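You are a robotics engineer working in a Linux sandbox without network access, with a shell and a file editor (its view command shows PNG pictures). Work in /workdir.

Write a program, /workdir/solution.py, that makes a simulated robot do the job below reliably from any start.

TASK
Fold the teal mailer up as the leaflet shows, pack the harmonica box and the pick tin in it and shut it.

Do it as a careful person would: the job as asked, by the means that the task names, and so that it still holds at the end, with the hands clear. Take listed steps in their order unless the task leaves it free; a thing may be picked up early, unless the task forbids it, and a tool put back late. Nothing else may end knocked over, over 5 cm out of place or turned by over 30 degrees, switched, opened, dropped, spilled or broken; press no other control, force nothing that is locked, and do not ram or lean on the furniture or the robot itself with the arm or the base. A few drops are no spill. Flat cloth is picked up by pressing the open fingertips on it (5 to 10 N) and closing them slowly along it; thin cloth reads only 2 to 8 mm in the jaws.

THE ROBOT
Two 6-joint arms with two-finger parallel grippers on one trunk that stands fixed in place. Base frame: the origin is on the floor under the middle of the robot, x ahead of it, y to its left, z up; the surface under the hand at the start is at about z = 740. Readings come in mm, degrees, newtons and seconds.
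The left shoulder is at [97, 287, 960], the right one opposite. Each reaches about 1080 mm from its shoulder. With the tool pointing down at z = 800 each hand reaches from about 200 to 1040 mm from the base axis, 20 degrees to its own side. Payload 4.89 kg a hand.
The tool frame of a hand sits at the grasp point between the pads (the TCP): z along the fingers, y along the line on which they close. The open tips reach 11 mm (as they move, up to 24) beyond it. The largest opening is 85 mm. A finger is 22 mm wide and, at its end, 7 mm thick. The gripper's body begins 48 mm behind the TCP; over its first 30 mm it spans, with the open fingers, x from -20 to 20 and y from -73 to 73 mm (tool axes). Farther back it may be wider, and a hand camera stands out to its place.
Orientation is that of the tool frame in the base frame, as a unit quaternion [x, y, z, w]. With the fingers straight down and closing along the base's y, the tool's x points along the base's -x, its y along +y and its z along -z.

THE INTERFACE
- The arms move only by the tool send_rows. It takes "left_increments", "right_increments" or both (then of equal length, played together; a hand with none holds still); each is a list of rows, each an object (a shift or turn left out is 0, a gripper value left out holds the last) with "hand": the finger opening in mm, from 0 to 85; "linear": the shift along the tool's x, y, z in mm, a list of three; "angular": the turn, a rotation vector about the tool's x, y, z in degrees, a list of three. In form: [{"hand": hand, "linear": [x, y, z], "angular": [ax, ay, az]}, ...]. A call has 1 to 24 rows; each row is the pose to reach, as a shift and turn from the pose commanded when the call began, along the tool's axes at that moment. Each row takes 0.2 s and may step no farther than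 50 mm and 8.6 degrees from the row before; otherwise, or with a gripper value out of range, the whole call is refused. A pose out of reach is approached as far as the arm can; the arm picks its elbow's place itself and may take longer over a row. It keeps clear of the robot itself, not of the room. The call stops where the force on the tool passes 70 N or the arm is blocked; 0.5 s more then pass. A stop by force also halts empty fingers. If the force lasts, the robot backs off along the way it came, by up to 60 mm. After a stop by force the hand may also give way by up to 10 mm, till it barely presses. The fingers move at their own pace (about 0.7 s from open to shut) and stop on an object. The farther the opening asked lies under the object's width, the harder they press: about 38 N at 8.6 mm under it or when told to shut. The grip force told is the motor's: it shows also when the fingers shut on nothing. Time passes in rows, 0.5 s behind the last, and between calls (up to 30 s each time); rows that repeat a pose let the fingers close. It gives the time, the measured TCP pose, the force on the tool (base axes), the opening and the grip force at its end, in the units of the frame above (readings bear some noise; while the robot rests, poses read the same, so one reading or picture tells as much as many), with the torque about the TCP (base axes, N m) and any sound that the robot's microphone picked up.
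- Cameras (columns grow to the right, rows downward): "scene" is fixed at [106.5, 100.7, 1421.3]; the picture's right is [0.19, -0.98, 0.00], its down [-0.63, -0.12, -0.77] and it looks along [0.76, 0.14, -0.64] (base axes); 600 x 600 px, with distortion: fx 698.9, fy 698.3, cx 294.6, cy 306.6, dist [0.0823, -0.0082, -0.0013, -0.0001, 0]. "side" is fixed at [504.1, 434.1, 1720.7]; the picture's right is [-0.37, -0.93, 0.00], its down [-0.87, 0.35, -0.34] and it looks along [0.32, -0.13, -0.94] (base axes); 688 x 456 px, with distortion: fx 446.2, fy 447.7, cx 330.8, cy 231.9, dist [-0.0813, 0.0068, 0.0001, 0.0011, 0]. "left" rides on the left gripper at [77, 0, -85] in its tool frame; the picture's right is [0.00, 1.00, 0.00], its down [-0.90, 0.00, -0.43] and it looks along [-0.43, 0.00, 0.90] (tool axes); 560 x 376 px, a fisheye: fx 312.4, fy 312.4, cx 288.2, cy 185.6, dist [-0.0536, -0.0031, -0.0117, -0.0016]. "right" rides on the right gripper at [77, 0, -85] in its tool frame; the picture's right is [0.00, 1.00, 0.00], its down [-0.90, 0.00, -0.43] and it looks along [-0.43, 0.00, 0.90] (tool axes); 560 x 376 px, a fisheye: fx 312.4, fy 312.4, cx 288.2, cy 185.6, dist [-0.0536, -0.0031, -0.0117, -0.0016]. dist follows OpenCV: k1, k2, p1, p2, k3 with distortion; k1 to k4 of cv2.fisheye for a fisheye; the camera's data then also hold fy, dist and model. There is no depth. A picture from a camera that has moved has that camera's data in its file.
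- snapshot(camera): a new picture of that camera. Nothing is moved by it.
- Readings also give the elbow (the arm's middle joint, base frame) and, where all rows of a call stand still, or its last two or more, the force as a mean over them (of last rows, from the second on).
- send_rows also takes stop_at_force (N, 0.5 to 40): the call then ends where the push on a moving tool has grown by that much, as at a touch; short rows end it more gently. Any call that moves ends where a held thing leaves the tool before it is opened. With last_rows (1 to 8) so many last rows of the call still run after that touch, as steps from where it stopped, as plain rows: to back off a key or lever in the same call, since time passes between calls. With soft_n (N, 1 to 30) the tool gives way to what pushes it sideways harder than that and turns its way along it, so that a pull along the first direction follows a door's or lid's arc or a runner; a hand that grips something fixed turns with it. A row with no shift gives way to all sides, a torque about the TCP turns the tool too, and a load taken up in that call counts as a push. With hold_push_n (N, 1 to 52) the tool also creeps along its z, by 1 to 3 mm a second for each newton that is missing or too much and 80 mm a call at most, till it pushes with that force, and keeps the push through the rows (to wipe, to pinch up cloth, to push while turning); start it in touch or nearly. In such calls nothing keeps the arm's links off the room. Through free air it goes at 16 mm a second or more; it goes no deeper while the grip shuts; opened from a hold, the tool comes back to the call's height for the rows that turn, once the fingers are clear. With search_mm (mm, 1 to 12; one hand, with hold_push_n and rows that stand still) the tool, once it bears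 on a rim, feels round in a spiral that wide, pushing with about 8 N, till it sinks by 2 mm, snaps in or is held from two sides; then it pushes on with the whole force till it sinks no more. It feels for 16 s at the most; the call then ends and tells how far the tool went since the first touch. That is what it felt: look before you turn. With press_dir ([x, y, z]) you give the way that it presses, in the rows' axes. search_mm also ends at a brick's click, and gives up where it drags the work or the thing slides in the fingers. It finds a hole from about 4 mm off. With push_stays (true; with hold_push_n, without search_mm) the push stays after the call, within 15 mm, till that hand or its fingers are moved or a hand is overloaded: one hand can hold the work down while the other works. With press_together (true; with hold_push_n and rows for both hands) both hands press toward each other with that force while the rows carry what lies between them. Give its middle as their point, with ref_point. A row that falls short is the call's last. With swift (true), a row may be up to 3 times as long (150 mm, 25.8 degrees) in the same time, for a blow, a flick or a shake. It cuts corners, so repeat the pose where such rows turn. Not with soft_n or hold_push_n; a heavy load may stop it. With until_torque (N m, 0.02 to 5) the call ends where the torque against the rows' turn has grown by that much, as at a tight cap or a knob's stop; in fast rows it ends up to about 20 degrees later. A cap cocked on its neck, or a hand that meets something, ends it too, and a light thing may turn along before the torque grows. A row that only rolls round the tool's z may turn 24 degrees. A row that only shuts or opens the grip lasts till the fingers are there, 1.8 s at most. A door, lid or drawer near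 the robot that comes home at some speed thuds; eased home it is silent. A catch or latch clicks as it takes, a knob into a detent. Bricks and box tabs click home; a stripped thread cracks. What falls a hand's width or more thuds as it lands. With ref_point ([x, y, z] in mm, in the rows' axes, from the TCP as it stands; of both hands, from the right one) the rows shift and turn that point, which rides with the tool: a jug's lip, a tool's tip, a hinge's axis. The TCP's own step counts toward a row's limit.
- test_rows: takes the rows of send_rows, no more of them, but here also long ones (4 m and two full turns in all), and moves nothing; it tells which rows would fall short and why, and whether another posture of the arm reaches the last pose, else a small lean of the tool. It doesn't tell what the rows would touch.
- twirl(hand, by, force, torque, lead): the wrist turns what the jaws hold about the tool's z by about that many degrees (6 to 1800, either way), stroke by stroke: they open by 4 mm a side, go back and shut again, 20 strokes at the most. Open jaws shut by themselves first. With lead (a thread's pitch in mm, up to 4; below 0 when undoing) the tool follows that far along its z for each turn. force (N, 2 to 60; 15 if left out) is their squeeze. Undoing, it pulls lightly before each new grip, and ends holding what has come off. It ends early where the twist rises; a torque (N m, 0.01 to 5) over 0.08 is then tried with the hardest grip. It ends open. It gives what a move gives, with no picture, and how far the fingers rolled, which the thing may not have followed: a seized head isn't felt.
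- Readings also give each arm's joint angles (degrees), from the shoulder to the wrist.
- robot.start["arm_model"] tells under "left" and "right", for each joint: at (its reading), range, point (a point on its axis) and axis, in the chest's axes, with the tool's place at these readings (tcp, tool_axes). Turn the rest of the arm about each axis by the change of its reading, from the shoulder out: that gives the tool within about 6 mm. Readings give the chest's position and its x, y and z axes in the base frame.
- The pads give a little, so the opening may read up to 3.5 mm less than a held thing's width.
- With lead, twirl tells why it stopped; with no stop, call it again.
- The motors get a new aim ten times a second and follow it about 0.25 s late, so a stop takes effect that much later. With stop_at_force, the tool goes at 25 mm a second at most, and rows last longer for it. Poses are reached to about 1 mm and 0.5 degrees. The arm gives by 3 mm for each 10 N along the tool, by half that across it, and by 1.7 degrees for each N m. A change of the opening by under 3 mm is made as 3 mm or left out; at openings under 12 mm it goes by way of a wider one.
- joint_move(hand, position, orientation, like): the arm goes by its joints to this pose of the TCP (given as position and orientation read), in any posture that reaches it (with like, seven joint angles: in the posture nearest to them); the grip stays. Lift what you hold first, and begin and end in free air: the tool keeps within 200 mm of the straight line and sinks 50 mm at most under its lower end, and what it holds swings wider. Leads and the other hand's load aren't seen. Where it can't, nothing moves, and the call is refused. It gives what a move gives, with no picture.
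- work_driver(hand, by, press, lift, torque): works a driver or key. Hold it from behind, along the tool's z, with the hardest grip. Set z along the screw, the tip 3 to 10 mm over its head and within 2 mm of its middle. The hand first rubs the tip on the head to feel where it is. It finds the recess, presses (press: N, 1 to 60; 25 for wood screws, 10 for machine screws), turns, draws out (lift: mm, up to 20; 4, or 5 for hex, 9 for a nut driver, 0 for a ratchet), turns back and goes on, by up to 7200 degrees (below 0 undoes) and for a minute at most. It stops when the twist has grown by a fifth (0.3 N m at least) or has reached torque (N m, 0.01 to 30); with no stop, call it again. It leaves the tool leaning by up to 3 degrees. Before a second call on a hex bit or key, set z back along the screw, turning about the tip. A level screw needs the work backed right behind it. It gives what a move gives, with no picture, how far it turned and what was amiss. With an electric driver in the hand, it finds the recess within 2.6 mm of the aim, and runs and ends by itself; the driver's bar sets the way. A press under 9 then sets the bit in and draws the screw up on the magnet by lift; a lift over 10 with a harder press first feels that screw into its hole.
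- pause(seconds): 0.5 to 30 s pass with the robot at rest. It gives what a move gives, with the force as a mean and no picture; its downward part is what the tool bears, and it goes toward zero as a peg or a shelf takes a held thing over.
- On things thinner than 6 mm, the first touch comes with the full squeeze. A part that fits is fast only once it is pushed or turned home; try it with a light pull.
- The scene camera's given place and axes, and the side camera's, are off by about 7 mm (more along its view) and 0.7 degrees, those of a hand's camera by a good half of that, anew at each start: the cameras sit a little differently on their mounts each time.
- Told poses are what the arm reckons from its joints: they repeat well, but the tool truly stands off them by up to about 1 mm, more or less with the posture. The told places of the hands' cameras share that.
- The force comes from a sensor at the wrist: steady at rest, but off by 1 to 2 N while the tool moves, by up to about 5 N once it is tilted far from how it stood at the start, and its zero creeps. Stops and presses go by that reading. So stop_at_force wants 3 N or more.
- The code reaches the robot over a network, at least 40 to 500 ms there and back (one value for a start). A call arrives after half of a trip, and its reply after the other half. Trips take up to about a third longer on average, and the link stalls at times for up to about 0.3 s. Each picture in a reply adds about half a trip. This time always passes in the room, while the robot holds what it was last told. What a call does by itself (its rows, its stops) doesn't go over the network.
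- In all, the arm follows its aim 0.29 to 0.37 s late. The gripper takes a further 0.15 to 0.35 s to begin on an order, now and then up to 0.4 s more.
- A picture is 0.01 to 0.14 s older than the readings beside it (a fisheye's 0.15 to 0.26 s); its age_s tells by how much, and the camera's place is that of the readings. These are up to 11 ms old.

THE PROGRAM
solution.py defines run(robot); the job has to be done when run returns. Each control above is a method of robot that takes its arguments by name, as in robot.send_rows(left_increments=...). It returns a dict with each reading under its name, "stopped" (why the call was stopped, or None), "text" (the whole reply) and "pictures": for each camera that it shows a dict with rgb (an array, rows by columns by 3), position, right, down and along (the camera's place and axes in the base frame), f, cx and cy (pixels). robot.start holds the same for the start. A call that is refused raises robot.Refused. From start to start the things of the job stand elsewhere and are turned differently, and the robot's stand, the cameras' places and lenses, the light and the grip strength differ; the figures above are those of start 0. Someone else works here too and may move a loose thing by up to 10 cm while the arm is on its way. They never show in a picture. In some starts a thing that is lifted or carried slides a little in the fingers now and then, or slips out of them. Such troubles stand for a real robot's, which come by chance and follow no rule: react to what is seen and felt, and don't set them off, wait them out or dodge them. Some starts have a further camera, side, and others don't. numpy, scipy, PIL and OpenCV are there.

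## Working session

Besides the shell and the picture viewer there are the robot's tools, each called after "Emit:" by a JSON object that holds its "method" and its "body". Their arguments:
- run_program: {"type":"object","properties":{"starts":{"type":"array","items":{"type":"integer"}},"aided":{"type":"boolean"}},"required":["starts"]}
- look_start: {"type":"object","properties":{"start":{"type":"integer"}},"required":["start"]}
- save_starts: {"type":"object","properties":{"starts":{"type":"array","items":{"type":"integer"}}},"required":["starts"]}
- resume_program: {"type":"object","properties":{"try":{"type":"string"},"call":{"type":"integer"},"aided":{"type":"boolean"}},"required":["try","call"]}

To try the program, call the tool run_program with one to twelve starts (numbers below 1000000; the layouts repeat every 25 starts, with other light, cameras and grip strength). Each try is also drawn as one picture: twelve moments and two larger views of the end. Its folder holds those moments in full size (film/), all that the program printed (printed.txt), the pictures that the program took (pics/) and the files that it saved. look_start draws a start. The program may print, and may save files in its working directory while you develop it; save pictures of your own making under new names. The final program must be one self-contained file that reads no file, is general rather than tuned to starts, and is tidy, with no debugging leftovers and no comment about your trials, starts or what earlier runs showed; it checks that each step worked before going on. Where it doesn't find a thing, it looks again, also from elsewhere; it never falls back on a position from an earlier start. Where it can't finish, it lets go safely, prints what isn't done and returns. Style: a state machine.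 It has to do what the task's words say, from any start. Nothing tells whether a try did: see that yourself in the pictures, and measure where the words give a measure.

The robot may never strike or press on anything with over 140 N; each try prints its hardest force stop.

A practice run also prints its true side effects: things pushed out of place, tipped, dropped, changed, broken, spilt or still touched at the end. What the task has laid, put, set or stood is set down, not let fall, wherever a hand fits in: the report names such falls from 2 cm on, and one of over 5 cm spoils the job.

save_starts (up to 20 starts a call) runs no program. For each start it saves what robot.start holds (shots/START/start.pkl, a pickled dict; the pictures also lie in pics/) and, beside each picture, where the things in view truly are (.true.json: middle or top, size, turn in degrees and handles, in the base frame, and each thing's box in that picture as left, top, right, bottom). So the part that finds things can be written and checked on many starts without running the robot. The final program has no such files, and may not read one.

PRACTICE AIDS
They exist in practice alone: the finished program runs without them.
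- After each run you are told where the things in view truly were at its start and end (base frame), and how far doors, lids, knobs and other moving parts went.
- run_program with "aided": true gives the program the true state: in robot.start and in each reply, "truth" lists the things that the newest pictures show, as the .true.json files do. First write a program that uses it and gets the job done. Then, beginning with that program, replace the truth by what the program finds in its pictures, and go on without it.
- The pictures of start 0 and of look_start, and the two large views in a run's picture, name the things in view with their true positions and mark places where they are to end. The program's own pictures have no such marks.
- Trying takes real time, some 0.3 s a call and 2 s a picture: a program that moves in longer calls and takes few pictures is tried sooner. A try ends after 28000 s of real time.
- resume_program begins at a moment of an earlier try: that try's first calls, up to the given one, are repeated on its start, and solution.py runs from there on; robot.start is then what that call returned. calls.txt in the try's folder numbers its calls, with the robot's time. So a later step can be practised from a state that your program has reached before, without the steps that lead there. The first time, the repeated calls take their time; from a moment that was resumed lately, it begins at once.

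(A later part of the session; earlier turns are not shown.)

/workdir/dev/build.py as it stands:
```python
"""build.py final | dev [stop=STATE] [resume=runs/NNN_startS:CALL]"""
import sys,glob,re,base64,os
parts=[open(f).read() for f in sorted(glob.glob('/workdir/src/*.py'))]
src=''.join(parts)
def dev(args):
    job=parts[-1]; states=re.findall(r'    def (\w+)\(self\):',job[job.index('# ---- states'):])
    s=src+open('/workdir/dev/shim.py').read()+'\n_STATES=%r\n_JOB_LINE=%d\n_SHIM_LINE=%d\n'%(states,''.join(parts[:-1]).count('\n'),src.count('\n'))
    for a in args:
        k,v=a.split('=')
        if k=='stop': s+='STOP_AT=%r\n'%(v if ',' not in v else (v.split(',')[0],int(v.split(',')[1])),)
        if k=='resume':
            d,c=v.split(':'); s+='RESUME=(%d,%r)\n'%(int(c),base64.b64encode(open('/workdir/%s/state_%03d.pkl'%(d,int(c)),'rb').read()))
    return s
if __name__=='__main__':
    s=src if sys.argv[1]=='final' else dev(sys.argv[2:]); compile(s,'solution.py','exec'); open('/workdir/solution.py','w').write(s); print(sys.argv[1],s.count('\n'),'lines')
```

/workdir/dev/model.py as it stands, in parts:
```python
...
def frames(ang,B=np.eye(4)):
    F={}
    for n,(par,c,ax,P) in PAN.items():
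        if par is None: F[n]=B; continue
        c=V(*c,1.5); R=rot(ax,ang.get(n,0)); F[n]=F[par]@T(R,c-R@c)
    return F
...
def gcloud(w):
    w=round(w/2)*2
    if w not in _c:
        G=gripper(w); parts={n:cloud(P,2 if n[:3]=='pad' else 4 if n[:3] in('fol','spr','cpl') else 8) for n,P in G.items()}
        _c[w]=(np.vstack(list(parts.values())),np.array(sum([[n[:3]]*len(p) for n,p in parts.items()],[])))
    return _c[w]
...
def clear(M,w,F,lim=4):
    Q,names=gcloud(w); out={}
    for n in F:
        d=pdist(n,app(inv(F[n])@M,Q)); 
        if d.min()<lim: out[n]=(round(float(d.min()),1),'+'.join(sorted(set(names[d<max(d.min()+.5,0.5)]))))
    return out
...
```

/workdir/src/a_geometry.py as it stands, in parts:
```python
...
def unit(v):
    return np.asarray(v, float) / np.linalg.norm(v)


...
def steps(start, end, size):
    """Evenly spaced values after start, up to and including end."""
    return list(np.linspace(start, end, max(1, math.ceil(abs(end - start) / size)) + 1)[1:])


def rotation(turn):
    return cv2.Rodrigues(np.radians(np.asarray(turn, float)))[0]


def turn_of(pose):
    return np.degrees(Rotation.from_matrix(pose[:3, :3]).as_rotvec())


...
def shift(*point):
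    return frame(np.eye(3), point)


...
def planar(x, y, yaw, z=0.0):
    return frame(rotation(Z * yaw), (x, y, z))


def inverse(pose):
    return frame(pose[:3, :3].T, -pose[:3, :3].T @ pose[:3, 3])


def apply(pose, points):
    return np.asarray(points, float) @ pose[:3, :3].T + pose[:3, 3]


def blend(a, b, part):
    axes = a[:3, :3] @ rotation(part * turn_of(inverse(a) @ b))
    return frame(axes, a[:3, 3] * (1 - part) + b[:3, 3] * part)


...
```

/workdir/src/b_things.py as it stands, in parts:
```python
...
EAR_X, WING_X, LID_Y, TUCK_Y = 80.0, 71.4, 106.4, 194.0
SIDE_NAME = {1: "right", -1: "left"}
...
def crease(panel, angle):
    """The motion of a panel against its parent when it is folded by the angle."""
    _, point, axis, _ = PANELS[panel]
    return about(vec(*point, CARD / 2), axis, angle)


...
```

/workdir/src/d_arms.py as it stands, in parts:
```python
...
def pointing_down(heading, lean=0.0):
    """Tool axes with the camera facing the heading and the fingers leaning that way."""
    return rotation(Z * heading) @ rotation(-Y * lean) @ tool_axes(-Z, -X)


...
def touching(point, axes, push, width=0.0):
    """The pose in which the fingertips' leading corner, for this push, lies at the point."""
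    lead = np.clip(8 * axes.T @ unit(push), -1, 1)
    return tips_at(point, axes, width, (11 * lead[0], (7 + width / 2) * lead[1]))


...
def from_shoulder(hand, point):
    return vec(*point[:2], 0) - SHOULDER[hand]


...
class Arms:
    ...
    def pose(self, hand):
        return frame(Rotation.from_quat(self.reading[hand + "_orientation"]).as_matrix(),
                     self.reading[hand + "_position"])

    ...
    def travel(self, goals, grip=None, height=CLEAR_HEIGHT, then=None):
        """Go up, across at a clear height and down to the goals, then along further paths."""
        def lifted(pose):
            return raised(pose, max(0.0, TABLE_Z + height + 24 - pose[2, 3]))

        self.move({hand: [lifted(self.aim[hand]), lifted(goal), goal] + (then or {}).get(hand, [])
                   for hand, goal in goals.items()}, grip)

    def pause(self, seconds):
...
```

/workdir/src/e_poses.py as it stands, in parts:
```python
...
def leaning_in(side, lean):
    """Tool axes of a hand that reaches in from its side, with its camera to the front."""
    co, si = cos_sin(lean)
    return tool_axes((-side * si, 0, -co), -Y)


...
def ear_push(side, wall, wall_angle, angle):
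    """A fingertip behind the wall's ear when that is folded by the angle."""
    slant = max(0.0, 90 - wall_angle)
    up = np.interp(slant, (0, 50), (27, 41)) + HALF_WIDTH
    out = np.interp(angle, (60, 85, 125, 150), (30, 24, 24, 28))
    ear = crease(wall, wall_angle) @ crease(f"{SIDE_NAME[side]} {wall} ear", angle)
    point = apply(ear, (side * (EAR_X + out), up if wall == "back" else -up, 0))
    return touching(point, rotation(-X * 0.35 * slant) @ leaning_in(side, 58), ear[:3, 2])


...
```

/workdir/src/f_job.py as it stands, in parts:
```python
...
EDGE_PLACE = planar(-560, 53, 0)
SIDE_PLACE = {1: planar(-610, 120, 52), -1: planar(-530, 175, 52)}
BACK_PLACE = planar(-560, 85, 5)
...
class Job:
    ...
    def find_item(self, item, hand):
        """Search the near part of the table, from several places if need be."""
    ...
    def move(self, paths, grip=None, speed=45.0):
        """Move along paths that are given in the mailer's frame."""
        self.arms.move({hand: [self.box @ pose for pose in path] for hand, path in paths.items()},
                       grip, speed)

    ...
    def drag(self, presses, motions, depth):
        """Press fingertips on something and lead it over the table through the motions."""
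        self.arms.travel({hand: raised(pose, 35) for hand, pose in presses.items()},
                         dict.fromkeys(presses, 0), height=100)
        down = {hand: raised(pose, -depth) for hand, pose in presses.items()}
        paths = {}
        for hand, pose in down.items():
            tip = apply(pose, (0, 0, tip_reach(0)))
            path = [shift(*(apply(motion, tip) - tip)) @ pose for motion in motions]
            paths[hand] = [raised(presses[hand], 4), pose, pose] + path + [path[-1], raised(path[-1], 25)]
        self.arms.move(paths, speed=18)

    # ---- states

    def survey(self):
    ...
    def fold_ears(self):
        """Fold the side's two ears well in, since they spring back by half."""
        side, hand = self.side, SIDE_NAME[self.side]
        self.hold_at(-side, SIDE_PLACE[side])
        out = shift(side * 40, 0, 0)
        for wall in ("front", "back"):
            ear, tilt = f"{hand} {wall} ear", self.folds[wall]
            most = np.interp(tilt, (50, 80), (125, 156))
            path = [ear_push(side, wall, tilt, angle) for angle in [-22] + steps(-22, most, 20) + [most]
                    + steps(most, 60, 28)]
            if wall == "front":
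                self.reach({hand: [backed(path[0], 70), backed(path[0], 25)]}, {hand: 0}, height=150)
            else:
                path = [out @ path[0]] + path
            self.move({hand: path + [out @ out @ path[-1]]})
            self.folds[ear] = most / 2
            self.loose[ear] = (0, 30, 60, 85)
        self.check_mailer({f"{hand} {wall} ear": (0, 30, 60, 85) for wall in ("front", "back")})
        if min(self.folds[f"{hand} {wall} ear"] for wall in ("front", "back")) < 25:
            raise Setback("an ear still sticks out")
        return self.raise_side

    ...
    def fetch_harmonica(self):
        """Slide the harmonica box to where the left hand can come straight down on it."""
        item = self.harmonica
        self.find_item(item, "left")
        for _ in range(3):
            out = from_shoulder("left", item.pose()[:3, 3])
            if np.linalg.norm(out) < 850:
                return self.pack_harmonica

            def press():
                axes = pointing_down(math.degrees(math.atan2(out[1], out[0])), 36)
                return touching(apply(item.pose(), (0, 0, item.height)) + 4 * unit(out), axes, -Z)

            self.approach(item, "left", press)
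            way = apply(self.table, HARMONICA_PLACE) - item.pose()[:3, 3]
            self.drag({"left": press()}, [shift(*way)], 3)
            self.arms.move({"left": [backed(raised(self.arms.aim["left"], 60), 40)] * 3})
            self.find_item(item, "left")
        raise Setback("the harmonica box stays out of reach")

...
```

```bash
cd /workdir; sed -i "s/^    edge=round((th\['yellow patch plug'\].*$/    edge=213 if n%25 in (0,1,6,7,8,11,15,21) else 113 if n%25==17 else 164/; /^    edge=min((113/d" dev/mk.py; cat dev/x1.py dev/x4.py; cat runs/009_start2/log.txt | cut -c1-200
```

```text
NAME={1:'right',-1:'left'}
def hold(B,s,a,out=0,x=38,lean=30):
    co,si=cs(lean)
    return B@FR(a)@tool(np.eye(4),(s*x+s*si*out,-80-co*out,1.5),(-s*si,co,0),X,3)
def leanR(s,a): return axes((-s*cs(a)[1],0,-cs(a)[0]),-Y)
def side(b,B,s,psi=60,top=95):
    W,H=NAME[s],NAME[-s]; h=lambda a:hold(B,-s,a); R=leanR(s,45)
    def ear(F,e,a,r=29,hh=32):
        co,si=cs(a); n=F[:3,:3]@V(-s*si,0,co)
        return B@touch(app(F,(s*(80+r*co+1.5*si),e*(45.5+hh),1.5+r*si-1.5*co)),R,n)
    out=lambda M,d:M@shift(0,0,-d)
    F=FR(top)
    b.move({W:[out(ear(F,-1,-25),90),ear(F,-1,-25)]},{W:0})
    b.move({W:[ear(F,-1,a) for a in (0,20,40,60,80,100,115,115)]}); say(b,'front ear',B,True)
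    b.move({W:[out(ear(F,-1,115),80)]}); say(b,'off',B)
    F=BK(b.fresh.get('teal mailer back wall',{}).get('now') or 50)
    b.move({W:[out(ear(F,1,-18),70),ear(F,1,-18)]}); say(b,'behind',B)
    b.move({W:[ear(F,1,a) for a in (0,20,40,60,80,100,115,115)]}); say(b,'back ear',B,True)
    R=leanR(s,52)
    def flap(a,r,lean,y=-20):
        co,si=cs(a)
        return B@touch((s*(83.1+r*co+1.5*si),y,1.5+r*si-1.5*co),leanR(s,lean),(-s*si,0,co))
    low=lambda x,z=1.5:B@touch((s*x,-22,z),R,-Z)
    b.move({W:[out(ear(F,1,115),80),low(225,60),low(225)],H:[h(psi),shift(0,0,35)@h(psi)]}); say(b,'lifted',B,True)
    b.move({W:[low(200),flap(12,117,52)]}); say(b,'under',B)
    b.move({W:[flap(20,116,52),flap(30,114,52)],H:[h(psi)]}); say(b,'30',B)
    b.move({W:[flap(a,l,n,-20+(a-30)/3) for a,l,n in ((40,112,52),(50,110,52),(60,108,50),(70,105,45),(80,100,40),(92,98,35),(92,98,35))]}); say(b,'side up',B,True)
    b.snap('scene')
    b.move({H:[h(90),h(90)]}); say(b,'wall up',B,True)
    def roll(a,r,lean,w):
        co,si=cs(a); n=V(-s*co,0,-si)
        return B@touch(V(s*80,8,65)+r*V(-s*si,0,co)-1.5*n,leanR(s,lean),n,w)
    b.move({W:[roll(15,38,30,0),roll(30,38,25,0),roll(45,38,20,0),roll(60,38,15,0),roll(60,38,15,0)]}); say(b,'roll60',B,True)
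    b.move({W:[roll(60,38,15,0)]},{W:30}); say(b,'open30',B)
    def low2(x,z,w,lean=0): return B@tool(np.eye(4),(s*x,8,z),leanR(s,lean)[:,2],-Y,w,off=(0,-s*w/2))
    b.move({W:[low2(45,80,30,8),low2(45,72,30,8),low2(45,72,30,8)]}); say(b,'flat',B)
    b.move({W:[low2(45,70,55,8)]*2},{W:55}); say(b,'open55',B)
    b.move({W:[low2(44,60,55,7),low2(44,50,55,6),low2(46,40,55,5),low2(50,32,55,4),low2(53,26,55,3),low2(53,26,55,3)]}); say(b,'down',B,True)
    for w in (45,35,25,15,6):
        b.move({W:[low2(79.7-w/2-max(0,w-20)*.1,22,w)]},{W:w}); say(b,'pinch%d'%w,B); log(b.last['text'][:300])
    say(b,'pinched',B,True); b.snap('scene')
    b.move({W:[low2(79.7-20,22,40)]},{W:40}); say(b,'opened',B,True)
    b.move({W:[low2(79.7-20,90,40),low2(120,150,40,20)]}); say(b,'away',B,True)
def run(robot):
    b=Bot(robot); prepare(b); B=b.box()
    var={574:'A',528:'B'}.get(round(robot.start['left_position'][0]),'C'); print('variant',var)
    h=lambda a,out=0:hold(B,-1,a,out)
    Rp=axes((-.9,-.5,-1),(0,0,-1)); press=lambda z:B@touch((45,74,3+z),Rp,-Z)
    b.move({'left':[shift(0,0,150)@h(45,30),shift(0,0,40)@h(0,60),h(0,55)],'right':[press(100),press(10)]},{'left':30,'right':0}); b.snap('left')
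    b.move({'left':[h(0),h(0)]}); say(b,'at wall',B)
    b.move({'left':[h(0)]},{'left':0}); say(b,'pinched',B,True)
    b.move({'right':[press(0),press(-6),press(-6)]}); say(b,'pressed',B)
    A=lambda a:B@BK(-a)@inv(B)@h(0)
    top=100
    b.move({'left':[A(a) for a in steps(0,45,6)]+[A(45)]}); say(b,'45',B)
    b.move({'left':[A(a) for a in steps(45,top,6)]+[A(top)]}); say(b,'back',B,True); b.snap('scene')
    b.move({'left':[A(a) for a in steps(top,58,8)]}); say(b,'58',B)
    b.move({'right':[press(0)@shift(0,0,-15),shift(*(B[:3,:3]@V(130,0,30)))@press(0),shift(*(B[:3,:3]@V(200,-20,150)))@press(0)]}); say(b,'R off',B)
    b.move({'left':[A(a) for a in steps(58,0,8)]+[A(0)]}); say(b,'down',B,True)
    if var=='B':
        Rp=axes((-1,-.1,-1),(0,1,0)); press=lambda z:B@touch((50,30,3+z),Rp,-Z)
        b.move({'left':[h(a) for a in steps(0,100,7)]+[h(100)],'right':[shift(*(B[:3,:3]@V(80,0,0)))@press(120)]}); say(b,'front',B,True)
        b.move({'right':[press(10),press(-6),press(-6)]})
        b.move({'left':[h(a) for a in steps(100,55,7)]+[h(55)]}); b.move({'left':[h(55)]},{'left':30}); b.move({'left':[h(55,50)]}); say(b,'let go',B,True)
        Rl=axes((.35,.3,-1),X)
        def p(a,r=47,d=0):
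            F=FR(a); return B@touch(app(F,(-20,-45.5-r,-d)),Rl,F[:3,2])
        b.move({'left':[p(20,95)]},{'left':0}); b.move({'left':[p(20,70),p(25)]})
        for top,wait in ((150,0),(165,0),(178,0),(186,0),(186,8)):
            b.move({'left':[p(a) for a in steps(50,top,15)]+[p(top)]}); say(b,'front%d'%top,B,True)
            if wait: b.take(robot.pause(seconds=wait))
            b.move({'left':[p(a) for a in steps(top,60,15)]+[p(60)]}); say(b,'rest',B,True)
        b.take(robot.pause(seconds=6)); say(b,'rest later',B,True)
        return
    b.move({'left':[h(a) for a in steps(0,95,7)]+[h(95)]}); say(b,'front',B,True)
    B=B@T(rot(Z,45),(-20,60,0)); b.move({'left':[h(95),h(95)]},mm=20); say(b,'moved',B,True)
    side(b,B,1)
    b.move({'right':[hold(B,1,90,60),hold(B,1,90),hold(B,1,90)]},{'right':25})
    b.move({'right':[hold(B,1,90)]},{'right':0}); say(b,'R holds',B,True)
    b.move({'left':[h(90)]},{'left':25})
    b.move({'left':[h(90,80)],'right':[hold(B,1,95)]})
    side(b,B,-1)
    b.move({'right':[hold(B,1,90)]},{'right':60}); b.move({'right':[hold(B,1,90,80)]}); say(b,'free',B,True); b.snap('scene')
NAME={1:'right',-1:'left'}
def hold(B,s,a,out=0):
    x,lean=(38,30) if s<0 else (32,27)
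    co,si=cs(lean)
    return B@FR(a)@tool(np.eye(4),(s*x+s*si*out,-80-co*out,1.5),(-s*si,co,0),X,3)
def leanR(s,a): return axes((-s*cs(a)[1],0,-cs(a)[0]),-Y)
def back(M,d): return M@shift(0,0,-d)
def LID(l): return BK(90)@about((0,106.4,1.5),X,l)
def TUCK(l,t): return LID(l)@about((0,194,1.5),X,t)
def ear(B,s,F,e,a,lean=58,hh=27):
    r=np.interp(a,(60,85,125,150),(30,24,24,28))
    co,si=cs(a); n=F[:3,:3]@V(-s*si,0,co)
    return B@touch(app(F,(s*(80+r*co+1.5*si),e*(45.5+hh),1.5+r*si-1.5*co)),leanR(s,lean),n)
def flap(B,s,a,r,lean,y=-15):
    co,si=cs(a)
    return B@touch((s*(83.1+r*co+1.5*si),y,1.5+r*si-1.5*co),leanR(s,lean),(-s*si,0,co))
def inner(B,s,x,z,w,lean=0,y=-10): return B@tool(np.eye(4),(s*x,y,z),leanR(s,lean)[:,2],-Y,w,off=(0,s*w/2))
def run(robot):
    b=Bot(robot); B=b.box(); b.edge=164; say(b,'start',B,True)
    R=axes((-.8,-.05,-.55),-Y)
    def p(a,r=175,x=55):
        F=BK(a); return B@touch(app(F,(x,45.5+r,-1)),R,F[:3,2])
    b.move({'right':[back(b.cmd['right'],60),B@T(R,(200,20,170))]}); D=B@shift(45,-30,0)@inv(B); B=D@B
    b.move({'left':[D@b.cmd['left']],'right':[B@T(R,(200,60,150))]},mm=20); b.move({'right':[p(22,180,170),p(26,178)]}); say(b,'behind',B)
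    b.move({'right':[p(a) for a in (38,50,62,75,85,92,92)]},mm=25); say(b,'92',B,True)
    b.move({'right':[p(a) for a in (97,100,100)]},mm=25); say(b,'100',B,True)
    b.move({'right':[p(80),p(70),p(70,175,170)]}); say(b,'off',B,True)
    b.move({'right':[hold(B,1,90,110),hold(B,1,90,50),hold(B,1,90),hold(B,1,90)]},{'right':25}); say(b,'R at',B)
    b.move({'right':[hold(B,1,90)]},{'right':0}); say(b,'R holds',B,True)
    b.move({'left':[b.cmd['left']]},{'left':25})
    s=-1; W='left'; H='right'; h=hold(B,1,90)
    F=FR(90); b.move({W:[back(b.cmd[W],70),back(ear(B,s,F,-1,-25),70)]}); say(b,'L off',B)
    b.move({W:[back(ear(B,s,F,-1,-25),40),ear(B,s,F,-1,-25)]},{W:0})
    b.move({W:[ear(B,s,F,-1,a) for a in (0,20,40,60,80,100,120,140,158,158)]}); say(b,'front ear',B,True)
    b.move({W:[ear(B,s,F,-1,a) for a in (130,100,75,60)]}); say(b,'off',B,True)
    G=BK(90)
    b.move({W:[B@shift(s*75,0,0)@inv(B)@ear(B,s,F,-1,60),B@shift(s*35,0,0)@inv(B)@ear(B,s,G,1,-20),ear(B,s,G,1,-20)]}); say(b,'behind',B)
    b.move({W:[ear(B,s,G,1,a) for a in (0,20,40,60,80,100,120,140,155,155)]}); say(b,'back ear',B,True)
    b.move({W:[ear(B,s,G,1,a) for a in (130,100,75,60)]}); say(b,'off',B,True); b.snap('right')
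    low=lambda x,z=1.5:B@touch((s*x,-15,z),leanR(s,50),-Z)
    b.move({W:[low(170,60),low(232,60),low(232)],H:[h,h,shift(0,0,40)@h]}); say(b,'lifted',B,True)
    b.move({W:[low(205),flap(B,s,12,116,50)]}); say(b,'under',B)
    b.move({W:[flap(B,s,20,115,50),flap(B,s,30,113,50)],H:[h]}); say(b,'30',B,True)
    b.move({W:[flap(B,s,a,l,n) for a,l,n in ((40,112,50),(50,110,50),(60,108,50),(70,105,45),(80,100,40),(92,98,35),(92,98,35))]}); say(b,'side up',B,True); b.snap('right')
    def roll(a,r,lean,w):
        co,si=cs(a); n=V(-s*co,0,-si)
        return B@touch(V(s*80,-10,65)+r*V(-s*si,0,co)-1.5*n,leanR(s,lean),n,w)
    b.move({W:[roll(0,25,35,0)]*4},{W:56})
    b.move({W:[inner(B,s,x,z,56,l) for x,z,l in ((66,97,30),(57,92,25),(50,84,19),(45,76,12),(42,66,6),(42,55,3),(44,44,0),(48,34,0),(50,24,0))]}); say(b,'rolled',B,True)
    for w in (30,18,6):
        b.move({W:[inner(B,s,85.5-max(w,10),20,max(w,10))]*3},{W:w}); say(b,'pinch%d'%w,B,w==6)
    b.move({W:[inner(B,s,69.7,20,20)]},{W:20})
    b.move({W:[inner(B,s,69.7,80,20)]}); say(b,'away',B)
    top=lambda z:B@touch((s*79,-12,z),axes((-.2*s,.25,-1),-Y),-Z)
    b.move({W:[top(72)]*2},{W:0})
    b.move({W:[top(57)]*2}); say(b,'top',B,True)
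    b.move({W:[top(100)]}); say(b,'done',B,True); b.snap('scene'); b.snap('right')
    def tk(l,t,d=0): return B@TUCK(l,t)@tool(np.eye(4),(-30,232+d,1.5),-Y,-X,3)
    b.move({W:[shift(0,0,130)@top(100),tk(0,0,50)]},{W:40}); b.move({W:[tk(0,0),tk(0,0)]}); say(b,'at tuck',B)
    b.move({W:[tk(0,0)]},{W:0}); say(b,'tuck held',B,True)
    b.move({W:[tk(-40*k,112*k) for k in steps(0,1,.08)]+[tk(-40,112)]}); say(b,'tuck 120',B,True)
    b.move({W:[tk(-40+50*k,112-52*k) for k in steps(0,1,.15)]}); b.move({W:[tk(10,60)]},{W:40}); b.move({W:[tk(10,60,45)]}); say(b,'tuck free',B,True); b.snap('scene')
press t=12 box[0. 0. 1.] y0.0 t0 FL[ 2.3 -3.9 13.2] FR[ 0.1 -0.4 -0.8] w85.7/60.0 
dragged t=16 box[-38.9  10.6   2. ] y8.0 t0 FL[ 0.3 -0.1 -0.9] FR[ 0.2 -0.4 -0.1] w85.2/60.0 lbe=1
at wall t=21 box[0. 0. 2.] y0.0 t0 FL[ 1.9 -1.4  0.4] FR[-1.4  0.3  0.4] w30.5/0.0 
pinched t=22 box[0. 0. 2.] y0.0 t0 FL[ 2.  -1.7  1.1] FR[-1.6  0.8  0.6] w2.9/0.0 
pressed t=24 box[0. 0. 2.] y0.0 t0 FL[ 0.8 -1.   2. ] FR[ 0.6 -0.6 11. ] w2.9/0.0 
45 t=26 box[-0.2 13.6 34. ] y0.0 t44 FL[-0.7 -2.9 -1.1] FR[ 0.3  0.1 11.8] w3.1/0.0 bw=43 fw=2 l=1 row=0
back t=29 box[-1.1 53.  47. ] y-1.0 t97 FL[-0.8 -3.1  7.1] FR[-1.6  2.5 11.7] w2.9/0.0 bw=98 fw=3 l=1 row=-22
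58 t=31 box[-0.5 22.2 40. ] y-1.0 t57 FL[-0.8  0.1  2.4] FR[ 1.5  1.2 11. ] w3.1/0.0 bw=56 fw=1 low=1 l=1
R off t=33 box[ 1.1 23.4 40. ] y0.0 t55 FL[ 0.9 -0.1  0.2] FR[-1.5  0.8  0. ] w3.1/0.0 bw=54 fw=3 lbe=1 low=1 row=-5
down t=36 box[-0.6  0.8  2. ] y0.0 t0 FL[ 2.  -2.3  2.4] FR[-1.   1.   0.2] w3.1/0.0 bw=40 lbe=1 rwt2=0
front t=39 box[-0.8 -0.6  2. ] y0.0 t0 FL[ 0.5 -0.9  6.9] FR[-1.1  0.7  0.4] w3.1/0.0 bw=40 fw=94 lbe=1 llw=1 low=1 row=-1
moved t=41 box[-1.1  0.2  2. ] y0.0 t0 FL[-1.5  0.2  4.3] FR[-0.1  1.7  0.4] w3.1/0.0 bw=39 fw=94 lbe=1 llw=1
front ear t=47 box[-4.8  2.7  1. ] y2.0 t0 FL[-5.9  1.   3.4] FR[ 8.1  1.4 -0.2] w3.6/0.0 bw=39 fw=94 lbe=1 rfe=96 riw=1 rwt2=1
off t=48 box[-2.   1.3  2. ] y1.0 t0 FL[-1.5 -0.4  4.9] FR[-0.6  2.   0.2] w3.1/0.0 bw=39 fw=94 lbe=1 rfe=96 riw=1 rwt2=1
behind t=50 box[-4.2 -0.4  2. ] y1.0 t0 FL[-7.6 -5.7  5.7] FR[11.5  8.3  4.3] w3.1/0.0 bw=35 fw=94 lbe=1 rbe=-4 rfe=96 riw=1 rwt2=1
back ear t=52 box[-3.   1.5  2. ] y1.0 t0 FL[-3.  -2.   4.7] FR[1.1 2.3 0.2] w3.1/0.0 bw=49 fw=94 lbe=1 rbe=103 rfe=95 riw=1 rwt2=1
lifted t=54 box[-0.5 -2.9 20. ] y0.0 t19 FL[-0.2 -1.2  0.2] FR[-0.1  0.8  4.9] w2.9/0.0 fw=41 rfe=54 riw=1 row=-3 rwt2=1
under t=56 box[-4.8 -4.3 20. ] y0.0 t18 FL[-7.8 -3.6  0.7] FR[ 7.6  4.4 -0.3] w3.1/0.0 fw=43 rfe=54 riw=7 row=-0 rwt2=7
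30 t=57 box[-2.1  0.3  2. ] y0.0 t0 FL[-1.1 -1.9  2.8] FR[1.2 2.6 0. ] w3.1/0.0 fw=60 lbe=1 rbe=51 rfe=54 riw=10 row=23 rwt2=10
side up t=59 box[-2.1  0.3  1. ] y1.0 t0 FL[-0.6 -2.2  3.5] FR[0.6 1.  0.7] w2.9/0.0 bw=38 fw=59 lbe=1 rbe=84 rfe=86 riw=8 row=83 rwt2=9
wall up t=60 box[-1.   1.2  1. ] y0.0 t0 FL[-0.   0.4  3.5] FR[0.7 0.9 0.5] w2.9/0.0 bw=38 fw=89 lbe=1 rbe=85 rfe=89 riw=6 row=85 rwt2=7
roll60 t=62 box[-2.   1.3  1. ] y0.0 t0 FL[ 0.4 -0.1  4.5] FR[0.4 1.6 2.6] w2.9/0.0 bw=38 fw=89 lbe=1 rbe=90 rfe=90 riw=13 row=90 rwt2=43
open30 t=64 box[-2.   1.3  1. ] y0.0 t0 FL[-0.4  0.1  4.4] FR[1.3 0.5 1.3] w2.9/29.5 bw=38 fw=89 lbe=1 rbe=90 rfe=90 riw=12 row=90 rwt2=50
flat t=65 box[-1.1  0.2  1. ] y0.0 t0 FL[2.3 1.2 3.1] FR[-0.  -0.9  1.9] w2.9/30.0 bw=38 fw=89 lbe=1 rbe=87 rfe=89 riw=11 row=88 rwt2=70
open55 t=66 box[-2.1  0.3  1. ] y0.0 t0 FL[ 0.7 -0.7  3.3] FR[0.5 0.  1.4] w3.1/55.2 bw=38 fw=89 lbe=1 rbe=87 rfe=89 riw=10 row=87 rwt2=75
down t=68 box[-2.1  0.3  1. ] y0.0 t0 FL[ 1.2 -0.4  3.4] FR[-3.   0.2  3.7] w3.1/54.7 bw=38 fw=89 lbe=1 rbe=89 rfe=89 riw=62 row=89 rwt2=99
pinch45 t=69 box[-1.1  0.2  1. ] y0.0 t0 FL[2.  0.  3.3] FR[-3.8 -0.9  3.2] w3.1/45.1 bw=38 fw=89 lbe=1 rbe=89 rfe=89 riw=63 row=89 rwt2=98
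clock: 69.3
left_position: [596.1, 282.6, 798.2]
left_orientation: [0.728, -0.634, 0.198, 0.168]
left_force: [0.3, -2.0, 3.3]
left_moment: [0.0, -0.2, 0.12]
left_opening: 3.1
left_finger_force: 17.5
left_joint angles: [-13.1, 26.2, 0.0, 120.9, 144.5, 60.0, 84.1]
left_elbow: [245.0, 456.0, 1341.0]
ri
pinch35 t=71 box[ 0.9 -0.1  1. ] y-1.0 t0 FL[7.2 0.3 3.5] FR[-7.4 -2.3  4. ] w3.1/35.3 bw=38 fw=89 lbe=1 rbe=89 rfe=89 riw=63 row=89 rwt2=98
clock: 70.8
left_position: [596.4, 280.8, 798.1]
left_orientation: [0.726, -0.637, 0.198, 0.169]
left_force: [1.3, -7.1, 3.5]
left_moment: [-0.02, -0.32, -0.02]
left_opening: 3.1
left_finger_force: 18.6
left_joint angles: [-12.9, 26.3, 0.0, 120.7, 144.3, 59.9, 84.0]
left_elbow: [244.8, 454.8, 1341.1
pinch25 t=72 box[ 2.8 -0.4  1. ] y-1.0 t0 FL[11.3  1.1  3.7] FR[-13.8  -2.    4.4] w3.1/23.5 bw=38 fw=89 rbe=89 rfe=89 riw=63 row=89 rwt2=98
clock: 72.2
left_position: [596.4, 279.8, 798.2]
left_orientation: [0.725, -0.637, 0.198, 0.17]
left_force: [2.7, -11.0, 3.7]
left_moment: [0.06, -0.27, -0.1]
left_opening: 3.1
left_finger_force: 18.8
left_joint angles: [-12.8, 26.4, 0.0, 120.7, 144.4, 59.9, 83.9]
left_elbow: [245.9, 455.2, 1341.0]

pinch15 t=74 box[ 4.8 -0.6  1. ] y-1.0 t0 FL[14.2  1.2  4. ] FR[-17.9  -2.7   6. ] w3.1/12.7 bw=38 fw=89 lbe=1 rbe=88 rfe=89 riw=63 row=89 rwt2=98
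clock: 73.7
left_position: [596.4, 278.2, 798.1]
left_orientation: [0.724, -0.638, 0.199, 0.17]
left_force: [3.2, -13.9, 4.0]
left_moment: [-0.07, -0.32, -0.19]
left_opening: 3.1
left_finger_force: 18.5
left_joint angles: [-12.6, 26.4, 0.0, 120.6, 144.3, 59.8, 83.8]
left_elbow: [245.9, 455.2, 1341.0
pinch6 t=75 box[ 6.8 -0.9  1. ] y-2.0 t0 FL[21.1  3.9  3.9] FR[-25.9  -3.7   6.2] w3.1/10.1 bw=38 fw=89 lbe=1 rbe=88 rfe=89 riw=63 row=89 rwt2=98
clock: 75.3
left_position: [596.9, 275.9, 798.1]
left_orientation: [0.722, -0.639, 0.201, 0.172]
left_force: [6.8, -20.4, 3.9]
left_moment: [-0.21, -0.22, -0.31]
left_opening: 3.1
left_finger_force: 18.4
left_joint angles: [-12.5, 26.6, 0.0, 120.5, 144.4, 59.4, 83.8]
left_elbow: [247.1, 453.9, 1339.
pinched t=75 box[ 6.8 -0.9  1. ] y-2.0 t0 FL[21.1  3.9  3.9] FR[-25.9  -3.7   6.2] w3.1/10.1 bw=38 fw=89 lbe=1 rbe=88 rfe=89 riw=63 row=89 rwt2=98
opened t=77 box[ 1.7 -1.2  1. ] y-1.0 t0 FL[ 7.4 -0.   4.6] FR[-5.8 -0.6  1.8] w3.1/39.6 bw=38 fw=89 lbe=1 rbe=89 rfe=89 riw=63 row=89 rwt2=98
away t=79 box[-1.3 -0.8  1. ] y0.0 t0 FL[-0.4 -1.2  3.2] FR[-1.   1.1 -0.2] w3.1/40.1 bw=38 fw=89 lbe=1 rbe=52 rfe=84 riw=36 row=47 rwt2=57
R holds t=88 box[-0.5 -2.9  1. ] y-1.0 t0 FL[-0.8 -3.8  4. ] FR[-1.4  7.4 13.2] w3.1/34.8 bw=38 fw=90 lbe=1 rbe=61 rfe=146 riw=62 row=57 rwt2=57
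front ear t=97 box[-1.   1.2  1. ] y-3.0 t0 FL[-1.1 -0.6 -0.7] FR[-2.3 -0.5 17.5] w0.0/32.4 bw=38 fw=89 lbe=1 lfe=115 rbe=62 rfe=152 riw=62 row=58 rwt2=57
off t=99 box[-1.   1.2  1. ] y-3.0 t0 FL[ 1.1 -1.   0.3] FR[-2.1 -0.8 17.8] w0.0/32.4 bw=38 fw=89 lbe=1 lfe=58 rbe=62 rfe=153 riw=62 row=58 rwt2=58
behind t=101 box[3.  0.6 1. ] y-3.0 t0 FL[-10.6   3.9   3.5] FR[ 2.6 -2.5 17.1] w0.0/32.4 fw=90 lbe=-4 lfe=58 llw=1 rbe=62 rfe=160 riw=62 row=59 rwt2=58
back ear t=102 box[3.  0.6 1. ] y-3.0 t0 FL[-0.4 -0.4 -1.4] FR[0.8 1.  2. ] w0.0/32.4 fw=89 lbe=28 lfe=58 llw=1 rbe=62 rfe=161 riw=53 row=58 rwt2=66
lifted t=104 box[ 0.4 18.2  2. ] y-1.0 t0 FL[ 1.  -1.   0.1] FR[-0.6  0.1  0.2] w0.0/21.6 fw=48 lbe=11 lfe=58 llw=1 rbe=54 rfe=94 riw=37 row=49 rwt2=58
under t=106 box[-0.2 21.3  1. ] y-1.0 t0 FL[ 0.9 -1.6 -0.4] FR[ 0.2 -0.2  3.1] w0.0/3.6 bw=37 fw=52 lbe=11 lfe=58 rbe=53 rfe=94 riw=37 row=49 rwt2=57
30 t=107 box[ 0.8 35.3  7. ] y-2.0 t7 FL[ 1.1 -1.7 -0.8] FR[-0.9  0.   4.2] w0.0/4.8 bw=37 fw=37 lbe=11 lfe=58 rbe=53 rfe=94 riw=37 row=49 rwt2=57
side up t=110 box[ 0.8 35.3  7. ] y-2.0 t7 FL[ 0.1 -0.3 -0.3] FR[-0.  -0.3  4.1] w0.0/5.3 fw=37 lbe=11 lfe=58 llw=1 rbe=53 rfe=94 riw=37 row=49 rwt2=57
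wall up t=111 box[ 0.5 54.5  6. ] y-2.0 t6 FL[ 0.1 -1.2 -0.2] FR[-0.4  1.3  0.6] w0.0/0.0 bw=37 fw=34 lbe=11 lfe=58 rbe=53 rfe=94 riw=37 row=48 rwt2=57
roll60 t=113 box[ 0.3 53.5  6. ] y-2.0 t6 FL[-1.1 -0.5  0.2] FR[0.1 0.7 0.8] w0.0/0.0 bw=37 fw=34 lbe=11 lfe=58 rbe=53 rfe=94 riw=37 row=48 rwt2=57
open30 t=114 box[ 0.3 53.5  6. ] y-2.0 t6 FL[-0.6 -0.6  0.3] FR[0.4 1.1 0.5] w30.0/0.0 bw=37 fw=34 lbe=11 lfe=58 rbe=53 rfe=94 riw=37 row=48 rwt2=57
flat t=116 box[-0.5 54.7  6. ] y-2.0 t6 FL[-0.3 -0.4  1. ] FR[-0.3  1.5  0.5] w30.0/0.0 bw=37 fw=34 lbe=11 lfe=58 l=-1 rbe=53 rfe=94 riw=37 row=48 rwt2=57
open55 t=117 box[-0.7 53.7  7. ] y-1.0 t6 FL[-0.2  0.3 -0.5] FR[-1.   1.1  0.9] w54.7/0.0 bw=37 fw=34 lbe=11 lfe=58 l=-1 rbe=53 rfe=94 riw=37 row=48 rwt2=57
down t=119 box[-0.7 53.7  6. ] y-1.0 t6 FL[ 0.3 -0.6 -0.4] FR[-0.6  1.3  0.9] w54.7/0.0 bw=37 fw=34 lbe=11 lfe=58 rbe=53 rfe=94 riw=37 row=48 rwt2=57
pinch45 t=120 box[-0.7 53.7  7. ] y-1.0 t6 FL[ 0.9 -0.2 -0.3] FR[-0.8  1.1  1.1] w44.9/0.0 bw=37 fw=34 lbe=11 lfe=58 rbe=53 rfe=94 riw=37 row=48 rwt2=57
clock: 120.2
left_position: [650.9, 272.5, 784.3]
left_orientation: [-0.07, 0.998, 0.001, 0.002]
left_force: [-0.1, -0.9, -0.3]
left_moment: [0.14, -0.04, 0.0]
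left_opening: 44.9
left_finger_force: 0.1
left_joint angles: [1.3, 32.9, 0.0, 105.0, 138.1, 90.1, 9.4]
left_elbow: [291.0, 408.0, 1317.1]
ri
pinch35 t=122 box[-0.7 53.7  7. ] y-1.0 t6 FL[ 0.6 -0.1 -0.7] FR[-0.9  0.9  1.1] w34.8/0.0 bw=37 fw=34 lbe=11 lfe=58 rbe=53 rfe=94 riw=37 row=48 rwt2=57
clock: 121.7
left_position: [648.6, 283.7, 785.3]
left_orientation: [-0.07, 0.998, 0.001, 0.002]
left_force: [0.0, -0.6, -0.7]
left_moment: [0.08, -0.01, 0.0]
left_opening: 34.8
left_finger_force: 0.0
left_joint angles: [0.3, 32.3, 0.0, 105.9, 138.3, 90.1, 8.3]
left_elbow: [286.9, 411.9, 1319.0]
rig
pinch25 t=123 box[-0.7 53.7  7. ] y-1.0 t6 FL[ 0.4  0.6 -0.3] FR[-0.7  1.1  0.9] w24.7/0.0 bw=37 fw=34 lbe=11 lfe=58 rbe=53 rfe=94 riw=37 row=48 rwt2=57
clock: 123.2
left_position: [647.1, 294.0, 786.4]
left_orientation: [-0.07, 0.998, 0.001, 0.002]
left_force: [0.6, -0.3, -0.3]
left_moment: [0.04, 0.07, 0.01]
left_opening: 24.7
left_finger_force: 0.0
left_joint angles: [-0.7, 31.8, 0.0, 106.5, 138.5, 90.1, 7.3]
left_elbow: [283.9, 416.0, 1321.0]
ri
pinch15 t=125 box[-0.7 53.7  7. ] y-1.0 t6 FL[ 0.   0.3 -0.8] FR[-0.5  1.2  0.7] w14.9/0.0 bw=37 fw=34 lbe=11 lfe=58 rbe=53 rfe=94 riw=37 row=48 rwt2=57
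clock: 124.6
left_position: [645.7, 304.6, 786.6]
left_orientation: [-0.07, 0.998, 0.001, 0.002]
left_force: [0.3, 0.0, -0.8]
left_moment: [-0.01, 0.02, -0.01]
left_opening: 14.9
left_finger_force: 0.0
left_joint angles: [-1.8, 31.5, 0.0, 107.2, 138.8, 90.1, 6.2]
left_elbow: [282.1, 420.0, 1322.0]
r
pinch6 t=126 box[-0.7 53.7  7. ] y-1.0 t6 FL[ 0.2 -0.  -0.1] FR[-0.7  1.   0.7] w6.0/0.0 bw=37 fw=34 lbe=11 lfe=58 rbe=53 rfe=94 riw=37 row=48 rwt2=57
clock: 126.1
left_position: [644.3, 313.6, 786.5]
left_orientation: [-0.07, 0.998, 0.001, 0.002]
left_force: [0.0, -0.2, -0.1]
left_moment: [0.01, 0.0, 0.0]
left_opening: 6.0
left_finger_force: 0.0
left_joint angles: [-2.7, 31.2, 0.0, 107.6, 139.1, 90.1, 5.3]
left_elbow: [280.2, 423.0, 1323.0]
right
pinched t=126 box[-0.7 53.7  7. ] y-1.0 t6 FL[ 0.2 -0.  -0.1] FR[-0.7  1.   0.7] w6.0/0.0 bw=37 fw=34 lbe=11 lfe=58 rbe=53 rfe=94 riw=37 row=48 rwt2=57
opened t=128 box[-0.7 53.7  6. ] y-1.0 t6 FL[ 0.1 -0.6  0.1] FR[-0.8  1.7  0.8] w40.1/0.0 bw=37 fw=34 lbe=11 lfe=58 rbe=53 rfe=94 riw=37 row=48 rwt2=57
away t=130 box[-0.7 53.7  6. ] y-2.0 t6 FL[ 0.2 -0.7 -0.2] FR[-0.4  0.8  1.1] w40.1/0.0 bw=37 fw=35 lbe=11 lfe=57 rbe=53 rfe=94 riw=37 row=48 rwt2=57
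free t=132 box[-0.5 54.7  1. ] y-1.0 t0 FL[-0.1 -0.6 -0.2] FR[-0.2  1.4 -0.3] w40.1/60.5 fw=42 lbe=11 lfe=57 llw=1 rbe=53 rfe=94 riw=36 row=48 rwt2=57
```

```bash
cd /workdir; (python3 dev/mk.py 2,0,17,13 > tmp/m1.txt &  python3 dev/mk.py 6,8,16,9 > tmp/m2.txt; wait); cat tmp/m1.txt tmp/m2.txt
```

```text
The mailer is packed and shut.
start 2 edge 164 clock 297 calls 113
fold_ears:336                              t 84 n18 h 128 right TABLE [ 0. -3. 51.] right LEAF -22
fold_wings:461>roll_wing:446               t199 n15 h  85 right LEAF 3
fold_wings:461>roll_wing:448               t201 n 4 h  83 right LEAF 7
fold_wings:464                             t202 n 2 h  84 right LEAF 12
The mailer is packed and shut.
start 0 edge 213 clock 294 calls 112
fold_ears:336                              t 82 n18 h 128 right TABLE [ 0. -3. 51.] right LEAF -22
fold_wings:461>roll_wing:446               t197 n15 h  85 right LEAF 3
fold_wings:461>roll_wing:448               t199 n 4 h  83 right LEAF 7
fold_wings:464                             t200 n 2 h  84 right LEAF 12
The mailer is packed and shut.
start 17 edge 113 clock 307 calls 115
fold_ears:336                              t 91 n18 h 128 right TABLE [ 0. -3. 51.] right LEAF -22
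fold_wings:461>roll_wing:446               t207 n15 h  85 right LEAF 3
fold_wings:461>roll_wing:448               t208 n 4 h  83 right LEAF 7
fold_wings:464                             t210 n 2 h  84 right LEAF 12
The mailer is packed and shut.
start 13 edge 164 clock 326 calls 122
fold_ears:336                              t112 n18 h 128 right TABLE [ 0. -3. 51.] right LEAF -22
fold_wings:461>roll_wing:446               t228 n15 h  85 right LEAF 3
fold_wings:461>roll_wing:448               t229 n 4 h  83 right LEAF 7
fold_wings:464                             t231 n 2 h  84 right LEAF 12
The mailer is packed and shut.
start 6 edge 213 clock 306 calls 115
fold_ears:336                              t 94 n18 h 128 right TABLE [ 0. -3. 51.] right LEAF -22
fold_wings:461>roll_wing:446               t210 n15 h  85 right LEAF 3
fold_wings:461>roll_wing:448               t212 n 4 h  83 right LEAF 7
fold_wings:464                             t213 n 2 h  84 right LEAF 12
The mailer is packed and shut.
start 8 edge 213 clock 314 calls 117
pick:204>approach:188                      t 14 n24 h 113 right LIMIT j5 -3 right JUMP 353
fold_ears:325>hold_at:159                  t 87 n24 h 235 left JUMP 23
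fold_ears:336                              t100 n18 h 128 right TABLE [ 0. -3. 51.] right LEAF -22
fold_wings:461>roll_wing:446               t216 n15 h  85 right LEAF 3
fold_wings:461>roll_wing:448               t217 n 4 h  83 right LEAF 7
fold_wings:464                             t219 n 2 h  84 right LEAF 12
The mailer is packed and shut.
start 16 edge 164 clock 307 calls 115
fold_ears:336                              t 94 n18 h 128 right TABLE [ 0. -3. 51.] right LEAF -22
fold_wings:461>roll_wing:446               t210 n15 h  85 right LEAF 3
fold_wings:461>roll_wing:448               t211 n 4 h  83 right LEAF 7
fold_wings:464                             t213 n 2 h  84 right LEAF 12
The mailer is packed and shut.
start 9 edge 164 clock 310 calls 116
fold_ears:336                              t 94 n18 h 128 right TABLE [ 0. -3. 51.] right LEAF -22
fold_wings:461>roll_wing:446               t210 n15 h  85 right LEAF 3
fold_wings:461>roll_wing:448               t212 n 4 h  83 right LEAF 7
fold_wings:464                             t213 n 2 h  84 right LEAF 12
```

```bash
cd /workdir; cat > dev/pc.py <<'E'
import sys,glob
sys.path.insert(0,'/workdir/dev')
import model as MD, lib0
exec(''.join(open(f).read() for f in sorted(glob.glob('/workdir/src/*.py'))))
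np.set_printoptions(precision=1,suppress=True,linewidth=200)
def ang(**k): return k
def gaps(M,w,a,lim=4):
    Q,names=MD.gcloud(w); z=apply(M,Q)[:,2]
    return 'pad%.0f body%.0f'%(z[names=='pad'].min(),z[names!='pad'].min()),MD.clear(M,w,MD.frames(a),lim)
E
cat > tmp/p1.py <<'E'
exec(open('/workdir/dev/pc.py').read())
def ep(side,wall,wall_angle,angle,lean,roll,up):
    out = np.interp(angle, (60, 85, 125, 150), (30, 24, 24, 28))
    ear = crease(wall, wall_angle) @ crease(f"{SIDE_NAME[side]} {wall} ear", angle)
    point = apply(ear, (side * (EAR_X + out), up+45.5, 0))
    return touching(point, rotation(-X * roll) @ leaning_in(side, lean), ear[:3, 2])
for lean,roll,up in ((46,0,36),(46,17,38),(50,10,38)):
    print(lean,roll,up)
    for a in (-18,0,30,60,90,110,125):
        print('  ',a,*gaps(ep(1,'back',40,a,lean,roll,up),0,dict(back=40,front=90,bearR=max(a,0),fearR=78)))
E
python3 tmp/p1.py
```

```text
46 0 36
   -18 pad6 body22 {'bearR': (0.8, 'pad')}
   0 pad13 body30 {'bearR': (-1.4, 'pad')}
   30 pad25 body41 {'bearR': (-1.5, 'pad')}
   60 pad34 body50 {'bearR': (-0.4, 'pad')}
   90 pad33 body49 {'bearR': (-0.0, 'pad')}
   110 pad32 body48 {'bearR': (-0.0, 'pad')}
   125 pad30 body46 {'bearR': (0.0, 'pad')}
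46 17 38
   -18 pad2 body16 {}
   0 pad9 body23 {'bearR': (-1.5, 'pad')}
   30 pad20 body35 {'bearR': (-0.4, 'pad')}
   60 pad29 body44 {'bearR': (-0.0, 'pad')}
   90 pad31 body46 {'bearR': (-0.0, 'pad')}
   110 pad34 body49 {'bearR': (0.0, 'pad')}
   125 pad32 body47 {'bearR': (0.0, 'pad')}
50 10 38
   -18 pad3 body14 {'bearR': (3.6, 'pad')}
   0 pad10 body21 {'bearR': (-1.5, 'pad')}
   30 pad22 body32 {'bearR': (-0.8, 'pad')}
   60 pad31 body41 {'bearR': (-0.0, 'pad')}
   90 pad32 body42 {'bearR': (-0.0, 'pad')}
   110 pad33 body43 {'bearR': (-0.0, 'pad')}
   125 pad31 body41 {'bearR': (0.0, 'pad')}
```

```bash
cd /workdir; python3 - <<'E'
def rep(p,a,b):
    s=open(p).read(); assert s.count(a)==1,(a,s.count(a)); open(p,'w').write(s.replace(a,b))
rep('src/e_poses.py','(0, 50), (27, 41))','(0, 50), (27, 38))')
rep('src/e_poses.py','rotation(-X * 0.35 * slant) @ leaning_in(side, 58)','rotation(-X * slant / 5) @ leaning_in(side, 58 - slant / 4)')
rep('src/f_job.py','[-22] + steps(-22, most, 20)','[-19] + steps(-19, most, 20)')
rep('src/f_job.py','{1: planar(-610, 120, 52), -1: planar(-530, 175, 52)}','{1: planar(-565, 120, 52), -1: planar(-515, 175, 52)}')
rep('src/f_job.py','path + [out @ out @ path[-1]]','path + [out @ path[-1], shift(side * 70, 0, 10) @ path[-1]]')
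rep('src/d_arms.py','''        self.move({hand: [lifted(self.aim[hand]), lifted(goal), goal] + (then or {}).get(hand, [])
                   for hand, goal in goals.items()}, grip)
''','''        paths = {}
        for hand, goal in goals.items():
            start, end = lifted(self.aim[hand]), lifted(goal)
            middle = blend(start, end, 0.5)
            if np.linalg.norm(turn_of(inverse(start) @ end)) > 130:
                middle[:3, :3] = pointing_down(0)  # the short way round may pass the wrist's limit
            paths[hand] = [start, middle, end, goal] + (then or {}).get(hand, [])
        self.move(paths, grip)
''')
rep('src/f_job.py','''            out = from_shoulder("left", item.pose()[:3, 3])
            if np.linalg.norm(out) < 850:
                return self.pack_harmonica

            def press():
                axes = pointing_down(math.degrees(math.atan2(out[1], out[0])), 36)
                return touching(apply(item.pose(), (0, 0, item.height)) + 4 * unit(out), axes, -Z)

''','''            if np.linalg.norm(from_shoulder("left", item.pose()[:3, 3])) < 850:
                return self.pack_harmonica
''')
rep('src/f_job.py','''        item = self.harmonica
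        self.find_item(item, "left")
''','''        item = self.harmonica

        def press():
            out = from_shoulder("left", item.pose()[:3, 3])
            axes = pointing_down(math.degrees(math.atan2(out[1], out[0])), 36)
            return touching(apply(item.pose(), (0, 0, item.height)) + 4 * unit(out), axes, -Z)

        self.find_item(item, "left")
''')
rep('dev/build.py',"        if k=='resume':","        if k=='attempts': s+='ATTEMPTS=%s\\n'%v\n        if k=='resume':")
E
(python3 dev/mk.py 2,0,17,13,1,3,4,5,7,10,11,12 > tmp/m1.txt &  python3 dev/mk.py 6,8,16,9,14,15,18,19,20,21,22,23,24 > tmp/m2.txt; wait); cat tmp/m1.txt tmp/m2.txt | grep -v "^The mailer" | sed 's/  */ /g' | awk '/^start/{printf "\n%s",$0;next}{printf " | %s",$0}'
```

```text
start 2 edge 164 clock 300 calls 113 | fold_ears:336 t 85 n18 h 126 right LEAF 0
start 0 edge 213 clock 297 calls 112 | fold_ears:336 t 82 n18 h 126 right LEAF 0
start 17 edge 113 clock 310 calls 115 | fold_ears:336 t 92 n18 h 126 right LEAF 0
start 13 edge 164 clock 329 calls 122 | fold_ears:336 t114 n18 h 126 right LEAF 0
start 1 edge 213 clock 303 calls 113 | fold_ears:336 t 88 n18 h 126 right LEAF 0
start 3 edge 164 clock 300 calls 113 | fold_ears:336 t 83 n18 h 126 right LEAF 0
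start 4 edge 164 clock 302 calls 113 | fold_ears:336 t 85 n18 h 126 right LEAF 0
start 5 edge 164 clock 298 calls 112 | fold_ears:336 t 84 n18 h 126 right LEAF 0
start 7 edge 213 clock 305 calls 115 | fold_ears:336 t 92 n18 h 126 right LEAF 0
start 10 edge 164 clock 301 calls 112 | fold_ears:336 t 87 n18 h 126 right LEAF 0
start 11 edge 213 clock 298 calls 112 | fold_ears:336 t 84 n18 h 126 right LEAF 0
start 12 edge 164 clock 308 calls 115 | fold_ears:336 t 93 n18 h 126 right LEAF 0
start 6 edge 213 clock 310 calls 115 | fold_ears:336 t 95 n18 h 126 right LEAF 0
start 8 edge 213 clock 317 calls 117 | fold_ears:325>hold_at:159 t 88 n24 h 191 left JUMP 23 | fold_ears:336 t101 n18 h 126 right LEAF 0
start 16 edge 164 clock 309 calls 115 | fold_ears:336 t 95 n18 h 126 right LEAF 0
start 9 edge 164 clock 313 calls 116 | fold_ears:336 t 95 n18 h 126 right LEAF 0
start 14 edge 164 clock 305 calls 113 | fold_ears:336 t 91 n18 h 126 right LEAF 0
start 15 edge 213 clock 304 calls 113 | fold_ears:336 t 90 n18 h 126 right LEAF 0 | fetch_harmonica:520>approach:188 t240 n18 h 82 left REACH -5 left LIMIT j2 -2 left JUMP 25
start 18 edge 164 clock 298 calls 112 | fold_ears:336 t 85 n18 h 126 right LEAF 0
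start 19 edge 164 clock 315 calls 117 | fold_ears:336 t101 n18 h 126 right LEAF 0
start 20 edge 164 clock 286 calls 109 | fold_ears:336 t 73 n18 h 126 right LEAF 0
start 21 edge 213 clock 300 calls 113 | fold_ears:325>hold_at:159 t 71 n24 h 190 left JUMP 23 | fold_ears:336 t 84 n18 h 126 right LEAF 0 | fetch_harmonica:520>approach:188 t234 n18 h 82 left REACH -10 left LIMIT j2 -2
start 22 edge 164 clock 305 calls 113 | fold_ears:336 t 90 n18 h 126 right LEAF 0
start 23 edge 164 clock 309 calls 115 | fold_ears:336 t 93 n18 h 126 right LEAF 0
start 24 edge 164 clock 300 calls 112 | fold_ears:336 t 86 n18 h 126 right LEAF 0
```

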